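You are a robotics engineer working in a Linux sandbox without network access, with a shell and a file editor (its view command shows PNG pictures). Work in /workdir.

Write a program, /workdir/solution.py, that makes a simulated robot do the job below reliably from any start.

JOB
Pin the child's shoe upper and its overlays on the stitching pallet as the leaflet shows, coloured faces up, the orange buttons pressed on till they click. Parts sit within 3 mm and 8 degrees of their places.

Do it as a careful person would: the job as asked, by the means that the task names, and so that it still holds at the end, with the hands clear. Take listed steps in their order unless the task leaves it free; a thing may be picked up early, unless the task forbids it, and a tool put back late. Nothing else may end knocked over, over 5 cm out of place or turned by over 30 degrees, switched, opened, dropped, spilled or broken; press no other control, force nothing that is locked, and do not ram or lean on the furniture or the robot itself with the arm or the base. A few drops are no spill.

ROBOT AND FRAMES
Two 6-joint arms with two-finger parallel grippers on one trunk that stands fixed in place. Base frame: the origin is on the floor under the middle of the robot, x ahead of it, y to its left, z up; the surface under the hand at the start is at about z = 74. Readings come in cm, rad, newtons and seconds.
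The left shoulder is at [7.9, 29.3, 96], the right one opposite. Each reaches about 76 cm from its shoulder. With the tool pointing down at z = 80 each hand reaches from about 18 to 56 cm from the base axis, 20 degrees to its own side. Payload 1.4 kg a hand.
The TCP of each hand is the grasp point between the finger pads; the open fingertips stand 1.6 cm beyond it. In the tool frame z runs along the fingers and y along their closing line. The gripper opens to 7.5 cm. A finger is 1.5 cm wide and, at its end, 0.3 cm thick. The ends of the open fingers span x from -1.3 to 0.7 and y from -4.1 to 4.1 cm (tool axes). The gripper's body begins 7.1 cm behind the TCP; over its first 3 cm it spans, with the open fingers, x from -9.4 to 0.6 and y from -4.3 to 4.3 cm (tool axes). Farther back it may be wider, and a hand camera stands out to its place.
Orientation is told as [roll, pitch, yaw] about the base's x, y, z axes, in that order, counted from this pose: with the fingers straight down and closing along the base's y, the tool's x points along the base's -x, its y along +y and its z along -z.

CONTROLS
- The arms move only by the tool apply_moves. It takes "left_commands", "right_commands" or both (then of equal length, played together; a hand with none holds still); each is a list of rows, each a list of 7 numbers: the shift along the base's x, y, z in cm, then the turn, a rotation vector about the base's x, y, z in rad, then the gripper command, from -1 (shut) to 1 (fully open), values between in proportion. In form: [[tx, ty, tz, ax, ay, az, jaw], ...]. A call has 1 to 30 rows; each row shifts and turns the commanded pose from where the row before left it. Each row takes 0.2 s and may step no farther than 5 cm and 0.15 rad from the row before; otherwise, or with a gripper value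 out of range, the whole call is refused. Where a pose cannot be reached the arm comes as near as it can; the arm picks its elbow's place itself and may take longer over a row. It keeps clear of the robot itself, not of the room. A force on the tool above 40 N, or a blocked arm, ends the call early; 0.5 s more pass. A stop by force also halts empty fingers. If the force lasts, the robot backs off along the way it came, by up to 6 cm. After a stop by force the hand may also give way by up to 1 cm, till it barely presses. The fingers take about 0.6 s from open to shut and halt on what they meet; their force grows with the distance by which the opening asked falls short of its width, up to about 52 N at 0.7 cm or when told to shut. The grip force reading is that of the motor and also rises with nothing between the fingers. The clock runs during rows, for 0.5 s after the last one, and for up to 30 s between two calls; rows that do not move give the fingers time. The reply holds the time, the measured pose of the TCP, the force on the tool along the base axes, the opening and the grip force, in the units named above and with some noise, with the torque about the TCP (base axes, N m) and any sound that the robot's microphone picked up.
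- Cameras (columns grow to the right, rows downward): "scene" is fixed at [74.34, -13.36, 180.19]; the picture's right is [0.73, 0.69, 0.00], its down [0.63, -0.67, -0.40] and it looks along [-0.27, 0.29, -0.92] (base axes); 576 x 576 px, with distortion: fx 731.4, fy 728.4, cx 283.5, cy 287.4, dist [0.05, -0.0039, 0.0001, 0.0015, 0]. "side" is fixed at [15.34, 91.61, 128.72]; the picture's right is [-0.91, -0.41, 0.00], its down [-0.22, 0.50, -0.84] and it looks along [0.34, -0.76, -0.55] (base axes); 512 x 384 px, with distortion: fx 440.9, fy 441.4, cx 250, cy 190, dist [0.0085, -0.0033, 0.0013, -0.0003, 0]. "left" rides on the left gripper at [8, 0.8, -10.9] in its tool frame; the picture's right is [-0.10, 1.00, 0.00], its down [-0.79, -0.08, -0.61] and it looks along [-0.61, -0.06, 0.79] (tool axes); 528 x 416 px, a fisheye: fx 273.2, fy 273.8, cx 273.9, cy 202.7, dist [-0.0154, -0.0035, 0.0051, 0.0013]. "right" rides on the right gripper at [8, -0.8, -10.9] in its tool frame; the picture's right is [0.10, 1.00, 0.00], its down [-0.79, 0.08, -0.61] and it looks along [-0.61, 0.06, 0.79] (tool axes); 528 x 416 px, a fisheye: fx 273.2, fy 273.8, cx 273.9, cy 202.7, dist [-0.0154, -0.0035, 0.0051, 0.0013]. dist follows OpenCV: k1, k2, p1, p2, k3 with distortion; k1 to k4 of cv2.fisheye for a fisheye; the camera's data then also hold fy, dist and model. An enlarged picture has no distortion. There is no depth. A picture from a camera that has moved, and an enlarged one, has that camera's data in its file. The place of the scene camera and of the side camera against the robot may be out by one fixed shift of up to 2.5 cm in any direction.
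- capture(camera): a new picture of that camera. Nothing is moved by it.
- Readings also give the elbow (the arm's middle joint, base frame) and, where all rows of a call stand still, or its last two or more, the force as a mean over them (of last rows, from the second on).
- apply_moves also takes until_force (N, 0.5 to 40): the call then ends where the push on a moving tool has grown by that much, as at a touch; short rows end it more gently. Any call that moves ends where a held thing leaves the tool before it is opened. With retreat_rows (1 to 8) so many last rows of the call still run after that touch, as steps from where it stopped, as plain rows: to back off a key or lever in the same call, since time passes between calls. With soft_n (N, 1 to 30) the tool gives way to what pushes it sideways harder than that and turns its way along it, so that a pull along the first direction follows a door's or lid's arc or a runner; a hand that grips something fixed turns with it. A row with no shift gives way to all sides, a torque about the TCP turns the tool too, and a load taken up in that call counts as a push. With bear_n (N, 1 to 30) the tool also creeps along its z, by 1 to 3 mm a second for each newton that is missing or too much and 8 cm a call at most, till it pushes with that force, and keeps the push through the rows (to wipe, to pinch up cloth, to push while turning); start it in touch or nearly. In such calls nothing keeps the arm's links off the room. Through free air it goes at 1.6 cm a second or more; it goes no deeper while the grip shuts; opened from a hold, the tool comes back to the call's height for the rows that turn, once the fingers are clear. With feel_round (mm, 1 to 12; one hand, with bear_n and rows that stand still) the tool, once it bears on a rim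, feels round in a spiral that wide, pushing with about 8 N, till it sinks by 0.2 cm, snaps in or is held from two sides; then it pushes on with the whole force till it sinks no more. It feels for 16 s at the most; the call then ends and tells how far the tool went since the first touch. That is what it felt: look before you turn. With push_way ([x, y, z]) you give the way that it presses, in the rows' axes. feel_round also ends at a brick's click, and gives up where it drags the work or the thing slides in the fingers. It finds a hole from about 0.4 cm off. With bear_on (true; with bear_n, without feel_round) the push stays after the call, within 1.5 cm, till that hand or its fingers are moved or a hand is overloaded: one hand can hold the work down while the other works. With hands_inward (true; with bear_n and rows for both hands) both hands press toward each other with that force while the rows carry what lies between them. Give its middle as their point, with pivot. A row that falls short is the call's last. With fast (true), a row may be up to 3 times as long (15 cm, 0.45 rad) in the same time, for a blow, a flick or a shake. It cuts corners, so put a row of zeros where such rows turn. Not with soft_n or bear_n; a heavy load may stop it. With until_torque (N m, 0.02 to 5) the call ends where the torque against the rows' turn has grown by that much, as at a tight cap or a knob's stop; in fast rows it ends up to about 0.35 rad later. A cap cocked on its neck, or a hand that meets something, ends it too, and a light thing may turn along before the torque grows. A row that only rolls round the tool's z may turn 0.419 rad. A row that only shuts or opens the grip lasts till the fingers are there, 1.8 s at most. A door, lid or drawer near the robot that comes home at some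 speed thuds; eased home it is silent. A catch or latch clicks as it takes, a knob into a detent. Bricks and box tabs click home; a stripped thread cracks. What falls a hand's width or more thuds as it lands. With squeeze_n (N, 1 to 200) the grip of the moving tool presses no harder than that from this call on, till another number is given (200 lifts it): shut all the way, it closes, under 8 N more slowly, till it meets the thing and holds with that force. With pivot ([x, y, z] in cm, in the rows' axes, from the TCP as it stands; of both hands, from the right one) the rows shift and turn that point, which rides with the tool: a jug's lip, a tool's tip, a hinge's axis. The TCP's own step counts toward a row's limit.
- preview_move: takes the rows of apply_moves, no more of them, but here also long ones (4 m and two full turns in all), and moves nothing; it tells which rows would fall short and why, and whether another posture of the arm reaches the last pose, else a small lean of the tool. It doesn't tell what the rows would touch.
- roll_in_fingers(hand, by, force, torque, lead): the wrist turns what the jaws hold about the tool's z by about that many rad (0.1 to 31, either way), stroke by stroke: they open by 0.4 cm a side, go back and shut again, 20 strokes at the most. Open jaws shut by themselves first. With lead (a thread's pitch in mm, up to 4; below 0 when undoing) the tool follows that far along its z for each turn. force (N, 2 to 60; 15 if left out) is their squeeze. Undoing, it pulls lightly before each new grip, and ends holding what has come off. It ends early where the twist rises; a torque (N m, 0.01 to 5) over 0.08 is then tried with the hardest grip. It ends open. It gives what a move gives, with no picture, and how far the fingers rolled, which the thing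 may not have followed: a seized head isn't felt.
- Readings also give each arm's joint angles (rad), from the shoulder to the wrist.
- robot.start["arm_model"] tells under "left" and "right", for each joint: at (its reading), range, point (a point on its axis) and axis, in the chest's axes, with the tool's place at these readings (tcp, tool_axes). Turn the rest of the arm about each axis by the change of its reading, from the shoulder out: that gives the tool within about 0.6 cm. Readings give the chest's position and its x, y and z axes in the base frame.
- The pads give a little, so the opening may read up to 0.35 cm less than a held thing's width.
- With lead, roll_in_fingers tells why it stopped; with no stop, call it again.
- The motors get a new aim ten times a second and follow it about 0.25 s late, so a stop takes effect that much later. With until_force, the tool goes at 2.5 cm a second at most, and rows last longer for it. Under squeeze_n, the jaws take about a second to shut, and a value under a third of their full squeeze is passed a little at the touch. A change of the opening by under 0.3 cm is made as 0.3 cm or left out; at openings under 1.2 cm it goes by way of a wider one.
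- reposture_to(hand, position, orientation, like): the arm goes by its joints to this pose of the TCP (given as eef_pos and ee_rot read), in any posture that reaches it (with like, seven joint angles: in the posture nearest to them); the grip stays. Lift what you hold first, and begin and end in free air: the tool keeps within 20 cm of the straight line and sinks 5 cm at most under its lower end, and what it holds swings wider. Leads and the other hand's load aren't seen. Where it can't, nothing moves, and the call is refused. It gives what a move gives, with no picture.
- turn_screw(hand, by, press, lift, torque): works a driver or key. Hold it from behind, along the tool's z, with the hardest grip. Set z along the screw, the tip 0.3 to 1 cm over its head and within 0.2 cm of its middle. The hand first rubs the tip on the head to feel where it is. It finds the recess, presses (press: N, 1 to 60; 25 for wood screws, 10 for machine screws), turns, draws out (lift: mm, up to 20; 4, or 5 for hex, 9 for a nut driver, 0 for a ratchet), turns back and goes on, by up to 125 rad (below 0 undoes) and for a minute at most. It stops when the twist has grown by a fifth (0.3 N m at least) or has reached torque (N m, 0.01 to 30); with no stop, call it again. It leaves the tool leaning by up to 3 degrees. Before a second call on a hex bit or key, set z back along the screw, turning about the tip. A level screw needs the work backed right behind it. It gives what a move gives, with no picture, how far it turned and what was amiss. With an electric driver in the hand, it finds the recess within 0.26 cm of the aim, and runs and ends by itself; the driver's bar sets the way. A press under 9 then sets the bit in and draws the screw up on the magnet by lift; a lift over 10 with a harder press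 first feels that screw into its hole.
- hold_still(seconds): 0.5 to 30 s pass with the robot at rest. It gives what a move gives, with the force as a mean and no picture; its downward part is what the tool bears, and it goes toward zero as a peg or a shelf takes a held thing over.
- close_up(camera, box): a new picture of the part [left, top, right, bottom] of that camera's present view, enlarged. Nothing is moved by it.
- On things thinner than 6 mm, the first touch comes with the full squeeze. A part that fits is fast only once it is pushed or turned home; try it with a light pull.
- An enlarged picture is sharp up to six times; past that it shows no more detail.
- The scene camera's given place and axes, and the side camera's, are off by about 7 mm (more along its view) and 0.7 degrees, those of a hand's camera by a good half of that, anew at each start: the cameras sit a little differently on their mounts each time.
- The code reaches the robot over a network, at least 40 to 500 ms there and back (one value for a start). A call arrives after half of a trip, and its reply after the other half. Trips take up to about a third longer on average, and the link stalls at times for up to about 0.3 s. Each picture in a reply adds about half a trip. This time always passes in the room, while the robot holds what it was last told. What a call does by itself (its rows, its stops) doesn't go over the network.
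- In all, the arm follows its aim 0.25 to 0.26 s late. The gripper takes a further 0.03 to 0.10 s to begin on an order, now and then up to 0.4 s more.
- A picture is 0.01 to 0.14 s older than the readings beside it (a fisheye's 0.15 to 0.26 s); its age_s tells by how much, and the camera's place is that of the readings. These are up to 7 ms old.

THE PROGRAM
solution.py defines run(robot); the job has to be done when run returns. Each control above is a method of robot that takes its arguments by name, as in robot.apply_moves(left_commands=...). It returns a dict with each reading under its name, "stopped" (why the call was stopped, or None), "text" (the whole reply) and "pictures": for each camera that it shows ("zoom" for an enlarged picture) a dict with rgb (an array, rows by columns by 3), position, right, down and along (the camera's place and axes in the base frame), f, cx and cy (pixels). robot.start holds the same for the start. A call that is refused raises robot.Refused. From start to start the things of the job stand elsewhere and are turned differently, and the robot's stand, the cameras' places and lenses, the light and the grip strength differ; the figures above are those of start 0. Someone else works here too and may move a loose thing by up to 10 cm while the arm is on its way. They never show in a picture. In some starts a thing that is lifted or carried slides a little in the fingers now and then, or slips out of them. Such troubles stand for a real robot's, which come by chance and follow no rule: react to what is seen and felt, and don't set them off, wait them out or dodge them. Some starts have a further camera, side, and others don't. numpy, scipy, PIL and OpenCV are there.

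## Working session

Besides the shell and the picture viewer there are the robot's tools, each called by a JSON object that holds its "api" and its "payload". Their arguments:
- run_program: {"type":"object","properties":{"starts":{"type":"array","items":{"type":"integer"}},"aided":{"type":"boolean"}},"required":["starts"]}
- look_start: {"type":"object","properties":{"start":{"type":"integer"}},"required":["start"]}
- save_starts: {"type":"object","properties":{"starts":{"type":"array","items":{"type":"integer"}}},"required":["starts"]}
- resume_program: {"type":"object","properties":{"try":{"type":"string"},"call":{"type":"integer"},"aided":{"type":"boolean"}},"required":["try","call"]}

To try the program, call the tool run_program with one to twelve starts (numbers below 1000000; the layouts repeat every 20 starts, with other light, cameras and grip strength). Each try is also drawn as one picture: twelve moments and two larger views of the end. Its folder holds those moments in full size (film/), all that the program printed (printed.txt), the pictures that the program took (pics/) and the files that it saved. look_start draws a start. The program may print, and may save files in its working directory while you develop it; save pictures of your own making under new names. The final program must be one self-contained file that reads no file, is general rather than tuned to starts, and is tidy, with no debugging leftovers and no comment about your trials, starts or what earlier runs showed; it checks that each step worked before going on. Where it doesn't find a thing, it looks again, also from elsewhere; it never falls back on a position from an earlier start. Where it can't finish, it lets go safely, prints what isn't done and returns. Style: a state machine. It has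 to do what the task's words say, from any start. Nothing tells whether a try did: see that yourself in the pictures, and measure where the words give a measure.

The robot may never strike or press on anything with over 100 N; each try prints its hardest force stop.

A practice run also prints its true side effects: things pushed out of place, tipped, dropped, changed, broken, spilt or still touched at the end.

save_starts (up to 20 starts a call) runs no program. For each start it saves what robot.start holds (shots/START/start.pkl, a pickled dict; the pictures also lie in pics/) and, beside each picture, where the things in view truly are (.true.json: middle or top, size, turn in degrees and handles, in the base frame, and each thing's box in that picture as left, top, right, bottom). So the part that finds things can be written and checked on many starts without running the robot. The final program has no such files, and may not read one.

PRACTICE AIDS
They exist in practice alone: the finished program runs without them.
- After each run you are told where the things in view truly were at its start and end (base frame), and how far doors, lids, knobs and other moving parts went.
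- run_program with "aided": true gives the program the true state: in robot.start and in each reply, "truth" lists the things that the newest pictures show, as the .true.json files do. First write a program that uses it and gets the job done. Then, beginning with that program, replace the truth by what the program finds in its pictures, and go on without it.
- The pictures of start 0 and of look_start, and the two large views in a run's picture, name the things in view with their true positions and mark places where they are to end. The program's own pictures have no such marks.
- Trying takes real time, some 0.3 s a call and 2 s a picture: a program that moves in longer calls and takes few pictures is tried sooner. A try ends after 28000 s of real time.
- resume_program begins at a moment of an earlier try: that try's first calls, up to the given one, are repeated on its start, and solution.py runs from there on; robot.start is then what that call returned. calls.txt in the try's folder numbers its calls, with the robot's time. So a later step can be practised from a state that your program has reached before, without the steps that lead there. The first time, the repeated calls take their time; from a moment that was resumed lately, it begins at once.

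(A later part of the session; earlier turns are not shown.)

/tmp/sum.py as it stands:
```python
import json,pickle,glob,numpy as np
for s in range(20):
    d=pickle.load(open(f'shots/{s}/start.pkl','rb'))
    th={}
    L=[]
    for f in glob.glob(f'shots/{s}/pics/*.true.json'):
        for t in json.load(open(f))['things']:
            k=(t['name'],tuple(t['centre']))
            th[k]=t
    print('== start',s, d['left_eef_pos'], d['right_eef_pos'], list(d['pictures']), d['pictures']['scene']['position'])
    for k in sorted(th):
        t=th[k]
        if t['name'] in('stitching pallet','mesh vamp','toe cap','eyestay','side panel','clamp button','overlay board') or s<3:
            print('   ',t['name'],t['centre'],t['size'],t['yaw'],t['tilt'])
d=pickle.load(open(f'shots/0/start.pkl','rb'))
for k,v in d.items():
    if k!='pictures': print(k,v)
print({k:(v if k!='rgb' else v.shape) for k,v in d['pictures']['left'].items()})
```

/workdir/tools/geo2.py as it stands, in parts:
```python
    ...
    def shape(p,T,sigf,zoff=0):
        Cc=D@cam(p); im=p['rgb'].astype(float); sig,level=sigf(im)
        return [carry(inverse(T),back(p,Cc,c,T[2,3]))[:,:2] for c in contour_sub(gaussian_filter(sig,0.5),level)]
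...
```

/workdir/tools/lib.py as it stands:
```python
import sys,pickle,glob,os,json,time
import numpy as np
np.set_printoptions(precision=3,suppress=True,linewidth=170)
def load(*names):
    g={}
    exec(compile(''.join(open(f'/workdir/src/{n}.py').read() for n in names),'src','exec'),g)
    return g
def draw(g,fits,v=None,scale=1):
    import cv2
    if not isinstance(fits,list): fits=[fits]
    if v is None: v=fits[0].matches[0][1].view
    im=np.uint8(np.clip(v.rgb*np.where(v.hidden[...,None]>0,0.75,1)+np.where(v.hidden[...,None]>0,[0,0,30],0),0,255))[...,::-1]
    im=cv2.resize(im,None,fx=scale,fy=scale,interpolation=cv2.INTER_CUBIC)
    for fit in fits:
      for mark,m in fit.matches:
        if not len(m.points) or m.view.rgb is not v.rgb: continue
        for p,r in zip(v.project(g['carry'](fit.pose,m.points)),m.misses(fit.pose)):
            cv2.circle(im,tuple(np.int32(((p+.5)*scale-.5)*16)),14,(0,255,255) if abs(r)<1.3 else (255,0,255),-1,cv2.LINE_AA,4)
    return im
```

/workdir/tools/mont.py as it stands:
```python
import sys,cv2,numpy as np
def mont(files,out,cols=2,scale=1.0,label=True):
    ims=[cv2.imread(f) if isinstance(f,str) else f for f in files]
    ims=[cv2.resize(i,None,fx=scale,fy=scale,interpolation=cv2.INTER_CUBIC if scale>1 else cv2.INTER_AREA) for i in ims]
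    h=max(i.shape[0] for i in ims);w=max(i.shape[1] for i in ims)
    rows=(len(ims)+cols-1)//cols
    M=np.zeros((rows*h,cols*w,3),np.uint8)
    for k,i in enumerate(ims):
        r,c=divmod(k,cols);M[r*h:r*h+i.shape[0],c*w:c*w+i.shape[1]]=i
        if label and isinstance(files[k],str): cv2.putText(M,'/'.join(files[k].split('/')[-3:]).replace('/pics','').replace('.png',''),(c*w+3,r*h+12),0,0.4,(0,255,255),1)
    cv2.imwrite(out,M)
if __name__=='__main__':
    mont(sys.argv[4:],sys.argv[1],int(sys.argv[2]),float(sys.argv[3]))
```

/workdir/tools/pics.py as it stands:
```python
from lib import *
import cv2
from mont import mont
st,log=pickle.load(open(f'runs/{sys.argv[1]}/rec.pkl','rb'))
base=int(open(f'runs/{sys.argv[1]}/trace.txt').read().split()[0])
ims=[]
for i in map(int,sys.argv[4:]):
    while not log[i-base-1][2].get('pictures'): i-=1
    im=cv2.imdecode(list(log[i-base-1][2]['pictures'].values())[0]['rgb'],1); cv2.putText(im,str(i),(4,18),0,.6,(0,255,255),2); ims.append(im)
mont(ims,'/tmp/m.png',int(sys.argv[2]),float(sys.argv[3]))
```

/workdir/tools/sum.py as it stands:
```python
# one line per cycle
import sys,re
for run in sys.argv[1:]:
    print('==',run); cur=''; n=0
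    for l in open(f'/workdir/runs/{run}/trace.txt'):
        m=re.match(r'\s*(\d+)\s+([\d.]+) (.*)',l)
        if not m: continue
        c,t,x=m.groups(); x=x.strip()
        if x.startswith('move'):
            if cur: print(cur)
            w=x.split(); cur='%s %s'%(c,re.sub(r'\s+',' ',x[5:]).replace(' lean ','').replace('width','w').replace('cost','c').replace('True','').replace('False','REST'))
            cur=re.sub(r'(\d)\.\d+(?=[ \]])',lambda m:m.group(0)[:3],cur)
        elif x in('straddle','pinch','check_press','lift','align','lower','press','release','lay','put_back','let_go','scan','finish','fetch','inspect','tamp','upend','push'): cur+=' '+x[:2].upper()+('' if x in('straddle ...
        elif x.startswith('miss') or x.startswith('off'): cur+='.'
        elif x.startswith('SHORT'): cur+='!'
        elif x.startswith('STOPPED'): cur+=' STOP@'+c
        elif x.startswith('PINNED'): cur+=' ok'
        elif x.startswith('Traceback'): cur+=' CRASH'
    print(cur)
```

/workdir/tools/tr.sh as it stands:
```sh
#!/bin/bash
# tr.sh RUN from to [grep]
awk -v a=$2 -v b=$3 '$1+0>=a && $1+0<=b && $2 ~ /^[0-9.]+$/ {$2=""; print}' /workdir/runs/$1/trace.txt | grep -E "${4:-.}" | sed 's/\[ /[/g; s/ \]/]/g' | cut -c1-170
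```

```bash
cd /workdir; python3 tools/sum.py 023_start301 023_start304 023_start307 023_start313 023_start311 | sed 's/side panel/panel/; s/  */ /g' | cut -c1-125
```

```text
== 023_start301
21 vamp left20 w 6.7 c 2.3 [47.8 34.3] -> [52.2 6.0] ST. PI LI
40 DROP vamp [-12.8 1.0 4.3] LET
50 vamp left28 w 6.7 c 3.1 [52.8 18.5 ] -> [52.2 6.0] ST. PI LI! STOP@70 PUT LAY LET
83 vamp left28 w 6.8 c 3.8 [52.6 9.3] -> [52.2 6.0] ST. PI LI AL.... LO.. RE ok
144 toe cap right36 w 3.2 c 8.5 [ 57.9 -16.9] -> [45.0 5.7] ST. PI LI
163 DROP toe cap [15.9 2.0 4.4 ] LET
173 toe cap right28 w 3.2 c 6.8 [55.0 -9.7] -> [45.0 5.7] ST. PI LI AL... LO.. RE ok
222 eyestay left36 w 1.8 c 7.5 [ 41.0 -16.5] -> [55.4 8.9] ST.. PI LI
251 DROP eyestay [11.4 -3.3 4.6] LET
263 eyestay left28 w 1.8 c 4.0 [49.1 -5.3] -> [55.4 8.9] ST. PI LI AL... LO.. RE ok
323 eyestay right36 w 1.8 c 9.5 [ 46.0 -16.6 ] -> [55.6 3.3] ST. PI LI
343 DROP eyestay [22.3 -7.2 4.2] LET
353 eyestay right36 w 1.8 c 10.7 [ 46.0 -16.4] -> [55.6 3.3] ST. PI LI AL... LO.. RE ok
403 panel right36 w 4.2 c 11.1 [ 51.6 -21.2] -> [57.3 -0.3] ST. PI LI
424 DROP panel [24.1 0.2 4.3] LET
434 panel right20 w 4.2 c 11.8 [ 52.5 -12.9] -> [35.4 6.7] REST ST. PI LI LAY LET
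476 panel left28 w 4.2 c 3.6 [35.7 6.6] -> [56.8 12.7] ST. PI LI AL.... LO.. RE ok
536 panel right36 w 4.2 c 11.1 [ 53.4 -18.0] -> [57.3 -0.3] ST. PI LI
561 DROP panel [15.1 3.9 4.5] LET
570 panel right36 w 4.2 c 13.4 [56.9 -8.9] -> [57.3 -0.3] ST. PI LI AL... LO.. RE ok
629 button left10 w 2.0 c 1.9 [34.5 27.1 ] -> [45.0 5.7] ST. PI LI
651 DROP button [-14.1 -12.1 5.7] LET
664 button left10 w 2.0 c 1.9 [36.1 -1.6] -> [45.0 5.7] ST. PI LI AL... LO.. PRE RE ok
731 button left20 w 2.0 c 3.5 [36.1 -1.6] -> [56.6 13.8] ST. PI LI
752 DROP button [ 4.5 -10.9 5.2] LET
763 button left28 w 2.0 c 3.5 [41.6 1.0] -> [56.6 13.8] ST. PI LI AL.... LO.. AL... LO.. PRE RE ok
871 button left-28 w 2.0 c 11.4 [35.3 18.9] -> [37.1 24.9 ] REST ST. PI LI LAY
888 DROP button [-15.0 -18.7 4.5] LET
898 button right36 w 2.0 c 7.4 [40.9 15.7] -> [57.2 -1.4] ST. PI LI AL... LO.. PRE RE ok FIN
== 023_start304
23 vamp left10 w 6.7 c 1.6 [51.4 39.2 ] -> [46.2 13.0] ST. PI LI
47 DROP vamp [-17.8 3.9 4.4 ] LET
56 vamp left20 w 6.7 c 1.8 [51.2 30.1] -> [46.2 13.0] ST. PI LI AL... LO.. RE ok
105 toe cap right20 w 3.1 c 4.0 [ 54.2 -12.4] -> [39.0 13.3] ST. PI LI
126 DROP toe cap [19.8 6.7 4.5] LET
135 toe cap right28 w 3.1 c 3.6 [51.7 -6.6 ] -> [39.0 13.3] 
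139 toe cap right20 w 3.2 c 10.1 [52.0 -6.6] -> [27.2 -2.9 ] REST ST. PI LI LAY LET
179 toe cap left10 w 3.1 c 1.4 [27.4 -3.1] -> [39.0 13.3] ST. PI LI AL... LO.. RE ok
233 eyestay left20 w 1.8 c 3.1 [ 37.3 -13.6] -> [49.6 15.7] ST. PI LI
258 DROP eyestay [25.4 -6.7 4.6] LET
270 eyestay left28 w 1.8 c 3.2 [ 38.9 -12.0] -> [49.4 10.1] ST..... LET
330 eyestay left28 w 1.8 c 5.4 [ 40.3 -13.2] -> [49.6 15.7] ST..... LET SCA
428 eyestay left36 w 1.8 c 6.1 [ 42.4 -13.9] -> [49.4 10.1] ST..... LET
484 eyestay left28 w 1.8 c 6.8 [ 41.6 -14.9] -> [49.4 10.1] ST. PI LET
509 eyestay left20 w 1.8 c 5.8 [ 39.1 -13.8] -> [49.6 15.7] ST. PI LET SCA
577 eyestay left20 w 1.8 c 5.7 [ 40.1 -14.1] -> [49.6 15.7] ST..... LET
644 eyestay right36 w 1.8 c 7.6 [ 40.6 -14.4] -> [49.4 10.1] ST..... LET SCA
733 eyestay left28 w 1.8 c 6.8 [ 41.4 -13.3] -> [49.6 15.7] ST..... LET
791 eyestay left28 w 1.8 c 8.1 [ 42.1 -13.9] -> [49.6 15.7] ST..... LET
852 eyestay left36 w 1.8 c 8.7 [ 44.1 -15.3] -> [49.4 10.1] ST..... LET
919 eyestay right10 w 1.8 c 9.2 [ 47.4 -17.2] -> [27. 3.] REST ST..... LET
983 eyestay right0 w 1.8 c 9.2 [ 46.8 -15.5] -> [29.5 -0.5] REST ST..... LET SCA
1092 eyestay right0 w 1.8 c 9.4 [ 49.4 -17.1] -> [30. -1.] REST ST..... LET SCA
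1197 eyestay right20 w 1.8 c 9.5 [ 50.6 -16.7] -> [29. 1.] REST ST..... LET FIN
== 023_start307
22 vamp left20 w 6.7 c 2.2 [46.1 27.7 ] -> [49.0 -0.7] ST. PI LI
42 DROP vamp [-21.7 -2.7 4.3] LET
53 vamp left10 w 6.7 c 3.0 [49.5 19.9] -> [49.0 -0.7] ST. PI LI AL... LO.. RE ok
107 toe cap right28 w 3.2 c 5.5 [ 57.0 -25.2] -> [41.9 0.1] ST. PI LI
127 DROP toe cap [7.9 2.0 4.5] LET
137 toe cap right10 w 3.1 c 4.8 [49.9 -8.8] -> [41.9 0.1] ST. PI LI AL... LO.. RE ok
187 eyestay right28 w 1.8 c 4.3 [ 40.3 -26.4] -> [52.0 -3.9] ST. PI LI
209 DROP eyestay [23.7 -2.2 4.6] LET
220 eyestay right28 w 1.8 c 5.0 [ 45.7 -26.4] -> [52. -3.9] ST. PI LI AL.... LO.. RE ok
284 eyestay right36 w 1.8 c 8.9 [ 43.5 -23.9] -> [52.6 1.6] ST..... LET
329 eyestay right10 w 1.8 c 10.6 [ 45.5 -22.3] -> [31. -7.5] REST ST..... LET
393 eyestay right0 w 1.8 c 10.7 [ 45.2 -22.0] -> [31. -7.5] REST ST..... LET
453 eyestay right20 w 1.8 c 10.7 [ 44.7 -21.8] -> [31. -7.5] REST ST..... LET
501 eyestay right36 w 1.8 c 10.8 [ 45.6 -21.2] -> [52.7 1.6] ST..... LET
547 eyestay right36 w 1.8 c 10.9 [ 46.5 -20.1] -> [52.6 1.6] ST..... LET
594 eyestay right28 w 1.8 c 11.3 [ 48.1 -19.5] -> [31. -8.] REST ST..... LET
638 eyestay right10 w 1.8 c 11.7 [ 49.1 -19.1 ] -> [31.5 -8. ] REST ST..... LET
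699 eyestay right20 w 1.8 c 11.8 [ 48.4 -18.9] -> [31. -7.] REST ST..... LET
761 eyestay right0 w 1.8 c 11.9 [ 48.1 -18.9 ] -> [31.5 -8. ] REST ST..... LET
822 eyestay right10 w 1.8 c 12.1 [ 47.3 -18.8 ] -> [31.5 -7. ] REST ST..... LET
891 eyestay right10 w 1.8 c 12.1 [ 47.6 -18.8] -> [31. -8.] REST ST. PI LI LAY
913 DROP eyestay [12.6 -7.2 4.5] LET
922 eyestay left36 w 1.8 c 6.1 [ 39.9 -12.1] -> [52.3 1.6] 
927 eyestay left28 w 1.8 c 11.5 [ 40.2 -12.7] -> [50.5 15.9] REST ST. PI LI LAY LET
975 eyestay left20 w 1.8 c 3.2 [51.0 15.7] -> [52.3 1.6] ST.. PI LI AL... LO.. AL.. LO.. RE ok
1052 panel right28 w 4.2 c 3.7 [ 55.5 -26.6] -> [52.6 -7.8] 
1065 panel right28 w 4.2 c 11.9 [ 56.4 -18.0] -> [32.5 7.2] REST SCA
1144 panel right20 w 4.2 c 4.9 [ 55.5 -26.6] -> [52.6 -7.8] 
1148 panel right36 w 4.2 c 7.1 [ 55.7 -26.8] -> [52.6 -7.8] ST. PI LI
1168 DROP panel [11.9 7.2 4.3] LET
1182 panel right20 w 4.2 c 11.9 [ 56.4 -18.0] -> [32.1 7.7] REST
1198 panel right20 w 4.2 c 13.2 [ 54.5 -13.4] -> [52.6 -7.8] 
1205 panel right28 w 5.1 c 11.9 [ 54.2 -13.4] -> [52.6 -7.8] ST. PI LI AL... LO.. RE ok
1256 panel right28 w 4.2 c 11.9 [ 56.8 -16.9] -> [32.6 7.7] REST SCA
1330 panel right20 w 4.2 c 12.3 [ 56.8 -16.9] -> [31. -4.2] REST
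1334 panel right20 w 4.2 c 12.3 [ 56.4 -16.8] -> [31.0 -4.1] REST ST. PI LET SCA SCA FIN
== 023_start313
22 vamp left20 w 6.7 c 2.9 [53.7 28.4] -> [51.6 0.8] ST.. PI LI
47 DROP vamp [-17.7 4.5 4.5 ] LET
56 vamp left28 w 6.7 c 3.4 [54.5 18.5] -> [51.6 0.8] ST. PI LI AL.... LO.. RE ok
122 toe cap right36 w 2.6 c 13.1 [ 61.4 -22.4 ] -> [44.4 0.2] ST. PI LI
142 DROP toe cap [21.3 6.7 4.3] LET
152 toe cap right36 w 3.1 c 9.6 [ 60.1 -19.6] -> [44.4 0.2] 
156 toe cap right36 w 3.1 c 16.0 [ 60.3 -19.9] -> [ 35.1 -20.5 ] REST ST. PI LET
176 toe cap right20 w 3.2 c 12.1 [ 59.1 -20.1] -> [ 38.2 -22.5 ] REST
180 toe cap right36 w 3.2 c 13.5 [ 59.1 -20.5] -> [41.8 18.1] REST ST. PI LI LAY LET SCA SCA SCA FIN
== 023_start311
25 vamp left10 w 6.8 c 3.0 [54.3 49.1] -> [58.8 23.9] ST. PI LI
45 DROP vamp [ 4.7 -23.7 4.7 ] LET
55 vamp left20 w 6.8 c 3.0 [54.9 47.5] -> [58.8 23.9] ST. PI LI AL... LO.. RE ok
107 toe cap right36 w 3.1 c 16.3 [55.8 -1. ] -> [36.3 23.3] REST ST. PI LI LAY
126 DROP toe cap [15.2 7.0 4.2] LET
139 toe cap left20 w 3.1 c 4.0 [43.7 17.2] -> [59.0 31.1] 
143 toe cap left0 w 3.2 c 11.0 [43.9 16.5] -> [42.3 33.8] REST ST. PI LI LAY LET
179 toe cap left20 w 3.1 c 2.6 [42.4 33.8 ] -> [59.0 31.1] ST. PI LI AL... LO.. RE ok
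228 eyestay left0 w 1.8 c 2.9 [38.8 -0.9] -> [55.9 20.6] ST. PI LI
250 DROP eyestay [ 7.4 11.1 4.9] LET
262 eyestay left20 w 1.8 c 3.2 [51. 13.1] -> [55.9 20.6] 
268 eyestay left10 w 1.8 c 10.2 [50.9 12.5] -> [40.0 30.9] REST ST. PI LI LAY LET
313 eyestay left20 w 1.8 c 3.3 [43.7 -1.0] -> [55.9 20.6] ST. PI LI AL... LO.. RE ok
373 eyestay left10 w 1.8 c 17.6 [40.6 30.7] -> [61.5 20.5] ST. PI LI
394 DROP eyestay [ 5.8 -3.2 4.6] LET
403 eyestay left10 w 1.8 c 17.9 [53.0 27.2] -> [61.5 20.5 ] ST. PI LI! STOP@423 LET
431 eyestay left28 w 1.8 c 19.4 [53.2 27.5] -> [61.5 20.5] ST. PI LI AL.... LO.. RE ok
506 panel left28 w 4.2 c 4.8 [49.4 -5.5] -> [52.1 19.2] ST. PI LI
529 DROP panel [ 7.6 19.6 4.3] LET
539 panel left20 w 4.2 c 2.6 [50.5 5.7] -> [52.1 19.2] 
544 panel left20 w 4.2 c 9.9 [50.6 4.9] -> [42.1 17.4] REST SCA
618 panel left20 w 4.2 c 2.6 [50.5 5.6] -> [52.1 19.2] 
622 panel left10 w 4.2 c 2.1 [50.5 5.1] -> [52.1 19.2] SCA
681 panel left20 w 4.2 c 10.0 [48.8 1.1] -> [41.5 17.4] REST SCA
762 panel left20 w 4.2 c 2.6 [50.5 5.7] -> [52.1 19.2] 
767 panel left20 w 4.2 c 2.4 [50.5 5.0] -> [52.1 19.2] SCA FIN
```

```bash
cd /workdir; python3 tools/pics.py 023_start304 4 0.72 269 274 278 279 329 335 427 433; cp /tmp/m.png /tmp/a.png; python3 tools/pics.py 023_start307 4 0.72 283 288 292 293 1051 1056 1057 1255; cp /tmp/m.png /tmp/b.png; python3 -c "
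import cv2,numpy as np
a,b=cv2.imread('/tmp/a.png'),cv2.imread('/tmp/b.png'); w=min(a.shape[1],b.shape[1]); cv2.imwrite('/tmp/m.png',np.vstack([a[:,:w],b[:,:w]]))"; bash tools/tr.sh 023_start304 262 330 | cut -c1-130 | head -36
```

```text
263  survey
268  scene pallet [46.22 13.07 71.49] 0.95
269  rivals [0.77 0.76 0.76 0.71 0.86 0.76 0.86]
269  spot eyestay [42.44 -13.29 76.6] 94 tilt 9 0.86
269  away 8.5 False
270  rivals [0.69 0.68 0.53 0.54 0.53 0.53 0.54]
270  spot eyestay [38.93 -12.03 75.56] 97 tilt 0 0.69
270  away 5.1 False
270  plan
270  move eyestay left lean 28 width 1.8 cost 3.2 [38.93 -12.03] -> [49.45 10.14] True
270  reach
276  spot eyestay [38.79 -12.11 75.33] 97 tilt 1 0.92
276  straddle
282  part [39.27 -12.04 75.3] tilt [0.1 0.6] moved [0.48 0.07 -0.03] [(199, 220), (119, 120)]
282  off [-0.49 -0.01 1.] [-0. 0. -0.]
286  part [39.29 -12.04 75.29] tilt [0. 0.7] moved [0.02 0.01 -0.] [(212, 220), (119, 120)]
286  off [-0.08 -0.14 1.34] [-0. 0.01 -0.]
291  at grip [0.61 -0.96 1.19] [-1.7, 1.7, 6.5]
298  part [39.49 -12.37 75.3] tilt [0. 0.6] moved [0.2 -0.33 0.] [(207, 220), (119, 120)]
298  off [-0.17 0.3 1.24] [-0. 0.01 0.]
302  at grip [0.38 -0.42 1.15] [-1.4, 3.5, 6.8]
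309  part [40. -13.02 75.29] tilt [0. 0.7] moved [0.51 -0.66 -0.01] [(209, 220), (60, 60)]
309  off [-0.38 0.65 1.21] [0. -0.03 0.]
313  part [39.97 -13.02 75.31] tilt [-0. 0.6] moved [-0.03 -0. 0.03] [(210, 220), (120, 120)]
313  off [0.01 0.02 1.27] [-0. 0. 0.]
318  at grip [0.53 -0.67 1.18] [-1.3, 1.3, 7.1]
321  let_go
323  survey
328  scene pallet [46.22 13.07 71.5] 0.94
329  rivals [0.67 0.67 0.52 0.51 0.52 0.52 0.52]
329  spot eyestay [40.3 -13.22 75.54] 98 tilt 0 0.67
329  away 4.8 False
330  rivals [0.45 0.45 0.96 0.96 0.96 0.96 0.96]
330  spot eyestay [42.82 -14.44 76.12] 96 tilt 55 0.96
330  away 7.2 False
330  plan
```

View /tmp/m.png

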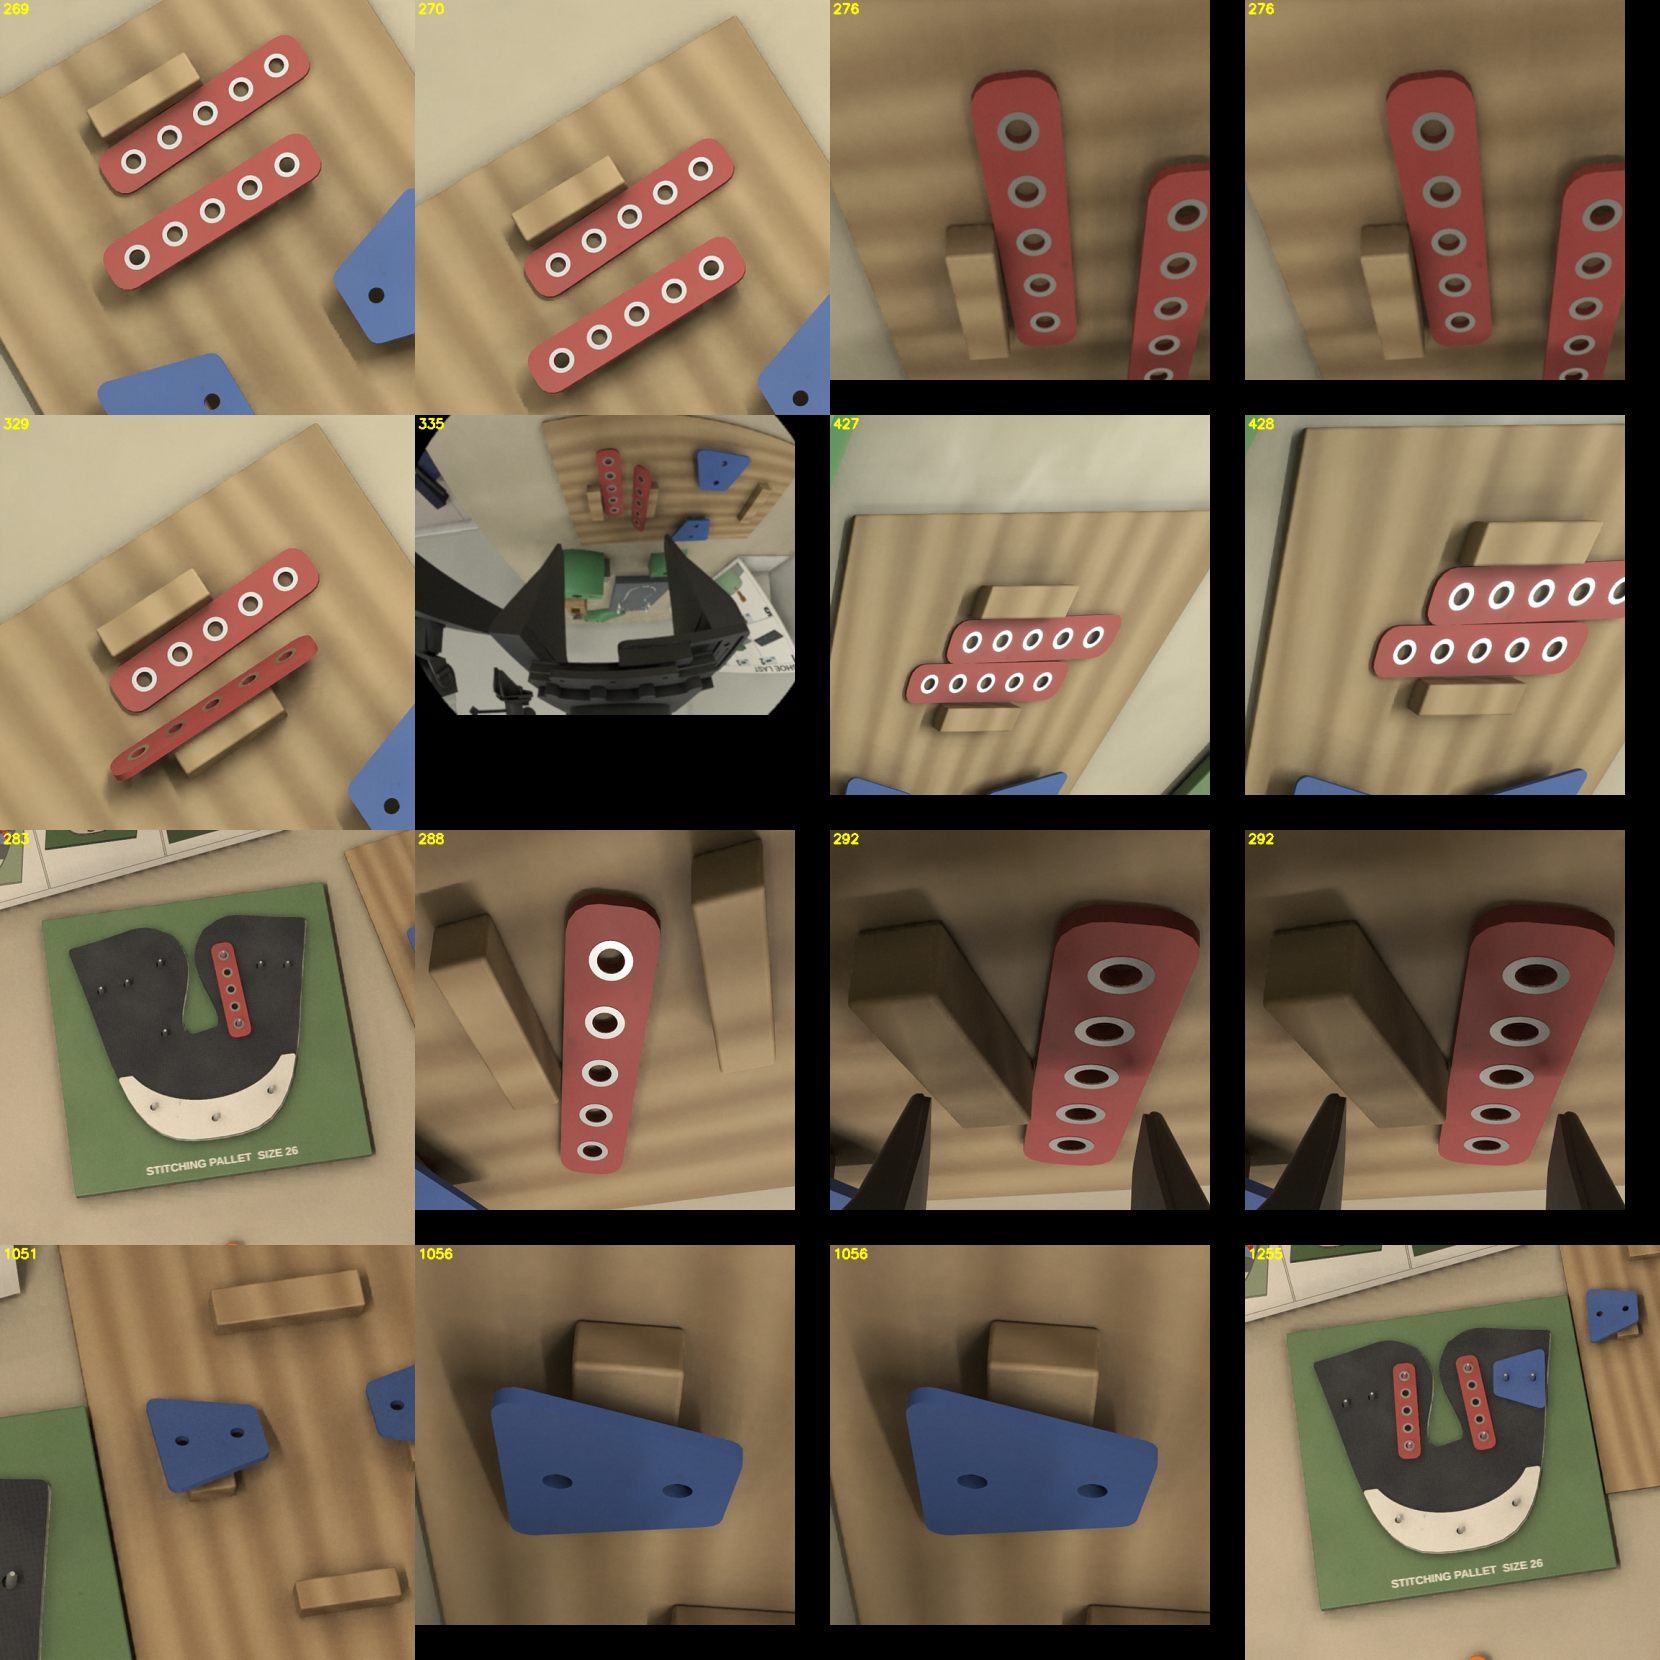

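```bash
cd /workdir; bash tools/tr.sh 023_start307 1048 1075 "spot|rivals|move" | cut -c1-110; echo; bash tools/tr.sh 023_start307 1325 1365 "spot|move|grip|gap|part|off" | cut -c1-130; echo; bash tools/tr.sh 023_start311 535 560 "spot|rivals|move" | cut -c1-110; echo; bash tools/tr.sh 023_start313 150 225 "spot|move|grip|gap|part|laid|off" | cut -c1-130; python3 tools/pics.py 023_start311 4 0.7 538 543 548 549; cp /tmp/m.png /tmp/a.png; python3 tools/pics.py 023_start313 4 0.7 179 195 200 205 208 222 223 224; cp /tmp/m.png /tmp/b.png; python3 -c "
import cv2,numpy as np
a,b=cv2.imread('/tmp/a.png'),cv2.imread('/tmp/b.png'); w=min(a.shape[1],b.shape[1]); cv2.imwrite('/tmp/m.png',np.vstack([a[:,:w],b[:,:w]]))"
```

```text
1051  rivals [0.58 0.58 0.98 0.98 0.98 0.98 0.98]
1051  spot side panel [56.42 -18.04 74.83] -7 tilt 21 0.98
1052  rivals [0.47 0.48 0.98 0.98 0.98 0.98 0.98]
1052  spot side panel [55.59 -26.64 74.87] 172 tilt 19 0.98
1052  move side panel right lean 28 width 4.2 cost 3.7 [55.59 -26.64] -> [52.68 -7.82] True
1056  rivals [0.55 0.46 0.55 0.55 0.55 0.55 0.55]
1056  spot side panel [57.98 -27.77 73.12] -78 tilt 10 0.55
1061  rivals [0.58 0.58 0.98 0.98 0.98 0.98 0.98]
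1061  spot side panel [56.43 -18.05 74.82] -7 tilt 21 0.98
1065  move side panel right lean 28 width 4.2 cost 11.9 [56.43 -18.05] -> [32.57 7.25] False
1069  rivals [0.46 0.43 0.52 0.54 0.53 0.53 0.57]
1069  spot side panel [58.35 -17.56 73.51] -116 tilt 15 0.57
1070  rivals [0.29 0.29 0.52 0.52 0.52 0.52 0.56]
1070  spot side panel [58.36 -17.58 73.52] -116 tilt 15 0.56

1330  spot side panel [57. -17.08 73.87] -13 tilt 20 0.98
1330  move side panel right lean 20 width 4.2 cost 12.3 [56.83 -16.99] -> [31. -4.26] False
1334  spot side panel [56.47 -16.89 75.68] -12 tilt 20 0.92
1334  move side panel right lean 20 width 4.2 cost 12.3 [56.47 -16.89] -> [31.06 -4.15] False
1338  spot side panel [56.44 -16.87 75.68] -12 tilt 20 0.92
1342  part [56.46 -16.83 75.67] tilt [13.1 15.2] moved [0.02 0.04 -0.01] [(218, 220), (13, 24)]
1342  off [0.08 -0.06 2.64] [-0. 0. 0.]
1344  at grip [0.21 0.07 0.02] [-1.7, -0.1, 0.7]
1345  gap 2.01 width 4.2
1361  spot side panel [43. 43.06 74.77] -1 tilt 4 0.22
1362  spot side panel [52.81 43.19 74.12] -2 tilt 1 0.27

538  rivals [0.57 0.58 0.68 0.68 0.67 0.67 0.7]
538  spot side panel [50.5 5.66 73.81] 147 tilt 23 0.70
539  rivals [0.31 0.31 0.32 0.33 0.32 0.33 0.32]
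539  spot side panel [58.48 19.52 75.6] 11 tilt 0 0.31
539  move side panel left lean 20 width 4.2 cost 2.6 [50.54 5.77] -> [52.15 19.29] True
544  rivals [0.4 0.32 0.63 0.67 0.65 0.67 0.67]
544  spot side panel [50.64 4.91 75.54] 146 tilt 24 0.67
544  move side panel left lean 20 width 4.2 cost 9.9 [50.64 4.91] -> [42.12 17.41] False
548  rivals [0.45 0.45 0.44 0.44 0.44 0.44 0.44]
548  spot side panel [50.05 2.12 75.81] 5 tilt 7 0.45
553  rivals [0.31 0.31 0.33 0.32 0.3 0.32 0.32]
553  spot side panel [58.48 19.62 75.65] 11 tilt 0 0.31
554  rivals [0.21 0.2 0.09 0.12 0.12 0.16 0.14]
554  spot side panel [59.84 -16.26 75.77] 23 tilt 0 0.21

152  spot toe cap [60.13 -19.64 75.31] -87 tilt 26 0.94
152  move toe cap right lean 36 width 3.15 cost 9.6 [60.13 -19.64] -> [44.47 0.23] True
156  spot toe cap [60.3 -19.92 75.38] -87 tilt 26 0.86
156  move toe cap right lean 36 width 3.15 cost 16.0 [60.3 -19.92] -> [35.19 -20.5] False
160  spot toe cap [60.34 -19.9 75.38] -87 tilt 26 0.86
164  part [60.3 -19.66 75.35] tilt [-24.2 -1.] moved [-0.04 0.24 -0.03] [(192, 220), (0, 0)]
164  off [0.05 -0.21 2.43] [-0.02 -0.04 -0.04]
166  at grip [0.18 -0.17 0.27] [-2.7, -0.1, 0.7]
167  gap 0.21 width 3.15
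176  spot toe cap [59.13 -20.14 75.8] 48 tilt 15 0.89
176  move toe cap right lean 20 width 3.2 cost 12.1 [59.13 -20.14] -> [38.21 -22.5] False
180  spot toe cap [59.17 -20.51 75.49] 48 tilt 14 0.85
180  move toe cap right lean 36 width 3.2 cost 13.5 [59.17 -20.51] -> [41.85 18.15] False
184  spot toe cap [59.2 -20.58 75.44] 48 tilt 13 0.82
189  part [59.16 -20.47 75.47] tilt [13.1 1.4] moved [-0.04 0.11 0.03] [(147, 177), (35, 35)]
189  off [0.01 -0.08 0.78] [0. 0. 0.01]
191  at grip [0.02 -0.05 0.15] [-0.8, -0.6, 1.2]
192  gap 3.11 width 3.2
197  part [58.56 -20.49 77.65] tilt [13. 0.2] moved [-0.05 -0.08 0.07] [(91, 135), (24, 24)]
201  part [41.91 18.38 77.55] tilt [0.4 0.8] moved [0.19 0.21 0.01] [(81, 133), (2, 24)]
211  laid [-0. 0.08 -0.06] [-0.2, -2.4, 1.6]
221  spot toe cap [28.7 -1.4 75.48] 79 tilt 31 0.41
225  spot toe cap [44.26 42.1 77.74] -1 tilt 1 0.25
```

View /tmp/m.png

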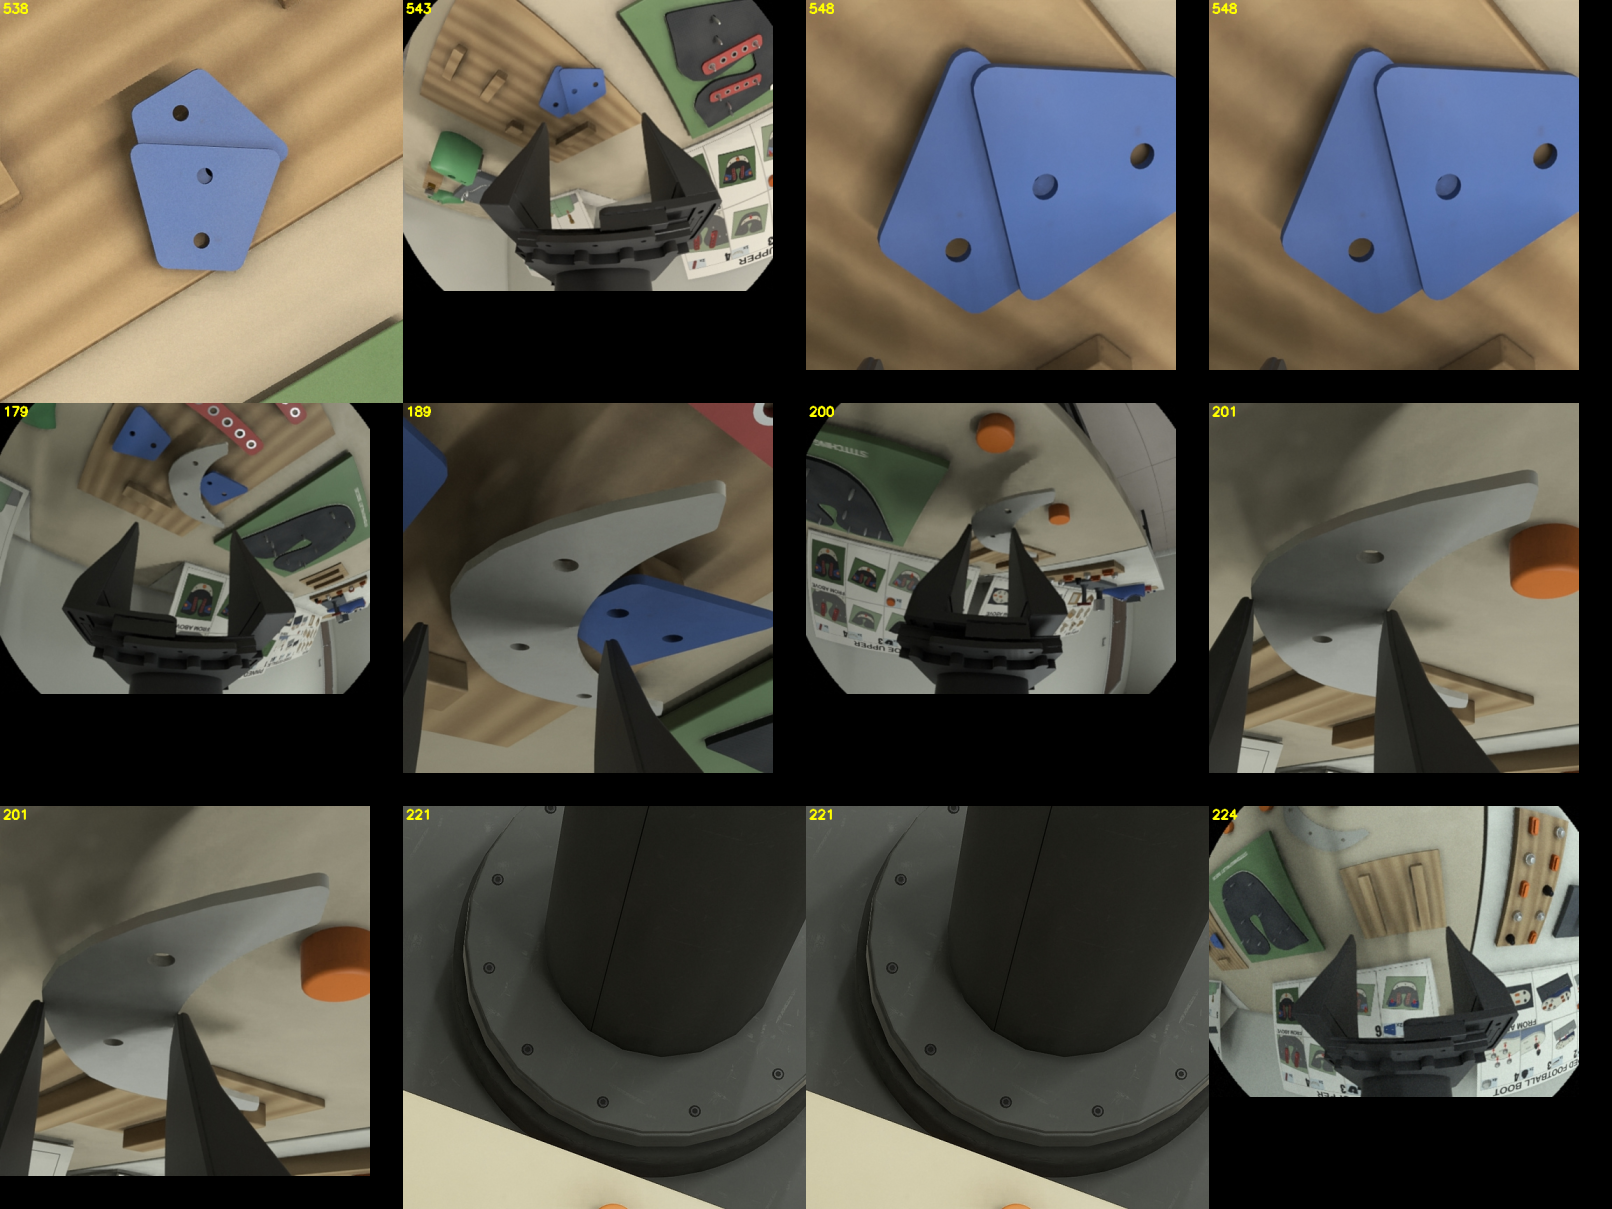

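```bash
cd /workdir; python3 tools/sum.py 023_start316 | sed 's/side panel/panel/; s/  */ /g; s/ w [0-9.]*//' | cut -c1-100 | awk 'NR>8' ; bash tools/tr.sh 018_start213 83 165 "spot toe|move|grip|gap|part|overh|off" | cut -c1-125
```

```text
171 toe cap right36 c 15.0 [55.9 -6.2] -> [44.6 11.6 ] 
176 toe cap left28 c 5.1 [55.5 -6.3] -> [44.6 11.6 ] ST..... LET
256 toe cap right36 c 12.3 [55.7 -6.2 ] -> [45.0 11.6] 
260 toe cap right36 c 29.1 [55.2 -6.1] -> [35.0 -0.4] REST ST... PI LI LAY LET
331 toe cap left10 c 1.8 [35.3 0.2] -> [44.6 11.6 ] ST. PI LI AL... LO.. RE ok
383 eyestay left28 c 4.2 [ 40.5 -12.6] -> [55.2 14.0] ST.. PI LI
411 DROP eyestay [-1.7 2.9 4.7] LET
422 eyestay left20 c 3.7 [54.8 12.9] -> [55.2 14.0] ST.. PI LI AL... LO.. RE ok
483 eyestay left36 c 7.7 [ 45.5 -12.2] -> [55.0 8.4 ] ST. PI LI
508 DROP eyestay [18.7 -2.8 4.9] LET
520 eyestay left28 c 5.5 [48.4 -6.9] -> [55.0 8.4 ] 
525 eyestay right10 c 12.3 [48.2 -7.3] -> [34.7 1.9] REST ST..... LET
591 eyestay left28 c 5.1 [48.5 -6.7] -> [55.0 8.4 ] ST..... LET
646 eyestay left28 c 7.5 [48.9 -7.4] -> [55.0 8.4 ] ST.. PI LET
677 eyestay left36 c 8.8 [49.1 -7.5] -> [55.0 8.4 ] ST..... LET
745 eyestay left36 c 10.3 [51.1 -9.3] -> [55.0 8.4 ] ST. PI LET
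775 eyestay right0 c 13.4 [51.9 -9.2] -> [35.5 -7. ] REST ST..... LET
829 eyestay right28 c 16.4 [52.9 -8.5] -> [36.5 -1.5] REST ST..... LET
888 eyestay left41 c 19.9 [54.3 -7.6] -> [55.0 8.4 ] ST.. PI LET
925 eyestay right41 c 21.1 [54.8 -7.3] -> [37. -2.5] REST ST..... LET
991 eyestay right36 c 17.8 [54.5 -7.6] -> [37. -2.] REST ST..... PI LI LAY LET
1084 eyestay left28 c 5.8 [36.8 -1.4] -> [55.0 8.4 ] ST. PI LI AL..... LO.. RE ok
1151 panel right36 c 13.7 [59.1 -6.5] -> [36.4 -5.2] REST ST. PI LI LAY
1176 DROP panel [17.1 5.0 4.4] LET
1189 panel right28 c 12.4 [56.3 -5.8] -> [36.4 -5.2] REST ST.. PI LI LAY LET
1237 panel left28 c 3.4 [36.3 -4.6] -> [56.8 17.7] ST. PI LI AL... LO.. RE ok
1288 panel right20 c 14.3 [ 56.2 -18.5] -> [36.5 -6.2] REST ST.. PI LI LAY
1314 DROP panel [ 18.8 -10.7 4.4] LET
1323 panel left28 c 6.1 [40.2 -6.5] -> [56.3 4.5] ST. PI LI AL... LO.. AL... LO.. RE ok
1403 button left10 c 1.7 [35.6 19.2] -> [44.6 11.6 ] ST.. PI LI
1427 DROP button [ -6.9 -15.9 5.5] LET
1438 button left10 c 1.7 [35.8 18.7] -> [44.6 11.6 ] ST. PI LI AL... LO.. PRE RE ok
1499 button left28 c 3.7 [35.1 9.9] -> [56.7 18.8 ] ST. PI LI
1520 DROP button [-0.7 -5.4 5.5 ] LET
1530 button left28 c 3.9 [36.7 23.5] -> [56.7 18.8 ] ST.. PI LI AL.... LO.. AL.... LO.. PRE RE ok
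1651 button left40 c 11.3 [51.1 11.7] -> [35.8 26.2] REST ST. PI LI LAY
1669 DROP button [-12.7 -12.7 5.8] LET
1680 button left36 c 7.5 [47.0 30.9] -> [56.2 3.5 ] ST.. PI LI AL..... LO.. PRE CHE. AL... LO.. AL..
1963 button left36 c 7.4 [35.9 -7.6] -> [56.2 3.5 ] ST. PI LI AL... LO.. PRE CHE. AL... LO.. PRE CHE
2145 button left40 c 7.1 [65.9 23.9] -> [35.4 25.2] REST ST. PI LI LAY LET
2186 button left36 c 7.6 [35.9 23.9] -> [56.2 3.4] ST..
83  spot toe cap [59.99 -24.65 75.96] -87 tilt 1 0.97
83  move toe cap right lean 36 width 2.65 cost 13.3 [59.99 -24.65] -> [43.29 -1.92] True
87  spot toe cap [60.41 -24.79 75.98] -87 tilt 1 0.96
92  part [60.35 -24.67 75.94] tilt [-0.7 0.8] moved [-0.06 0.11 -0.04] [(195, 220), (0, 0)]
92  off [0.24 -0.01 1.27] [-0.01 -0.01 0.01]
94  at grip [0.2 -0. 0.18] [-2.7, -0.6, 0.8]
95  gap 0.0 width 2.65
105  spot toe cap [62.26 -24.38 75.53] -44 tilt 11 0.94
105  move toe cap right lean 36 width 3.15 cost 14.3 [62.26 -24.38] -> [43.29 -1.92] True
111  spot toe cap [62.31 -24.45 75.9] -45 tilt 11 0.89
111  move toe cap right lean 36 width 3.17 cost 16.4 [62.31 -24.45] -> [40.84 16.22] False
115  spot toe cap [62.18 -24.43 75.83] -45 tilt 12 0.95
120  part [62.27 -24.42 75.81] tilt [11.5 1.1] moved [0.09 0.02 -0.02] [(189, 196), (36, 36)]
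120  off [-0.19 -0. 1.16] [0. -0. -0.01]
125  at grip [0.25 0.09 0.63] [-3.0, -0.8, 3.3]
126  gap 1.14 width 3.17
135  spot toe cap [63.24 -23.17 75.31] -41 tilt 14 0.96
135  move toe cap right lean 36 width 3.15 cost 17.6 [63.24 -23.17] -> [43.29 -1.92] True
139  spot toe cap [63.33 -23.24 75.67] -42 tilt 15 0.91
139  move toe cap right lean 41 width 3.2 cost 18.1 [63.33 -23.24] -> [40.78 16.23] False
143  spot toe cap [63.22 -23.23 75.69] -42 tilt 15 0.89
147  part [63.27 -23.15 75.62] tilt [10.8 9.7] moved [0.05 0.08 -0.07] [(186, 220), (35, 36)]
147  off [-0.12 -0.02 1.88] [0. -0. -0.03]
151  at grip [0.05 0.08 0.06] [-1.0, -1.1, 1.6]
152  gap 3.09 width 3.2
152  overhang 0.81
157  part [63. -23.3 77.57] tilt [11.8 9.9] moved [0.08 0.01 0.01] [(97, 141), (31, 36)]
161  part [42.03 18.25 77.82] tilt [-13.1 13.5] moved [1.15 2.06 -0.61] [(115, 182), (20, 36)]
```

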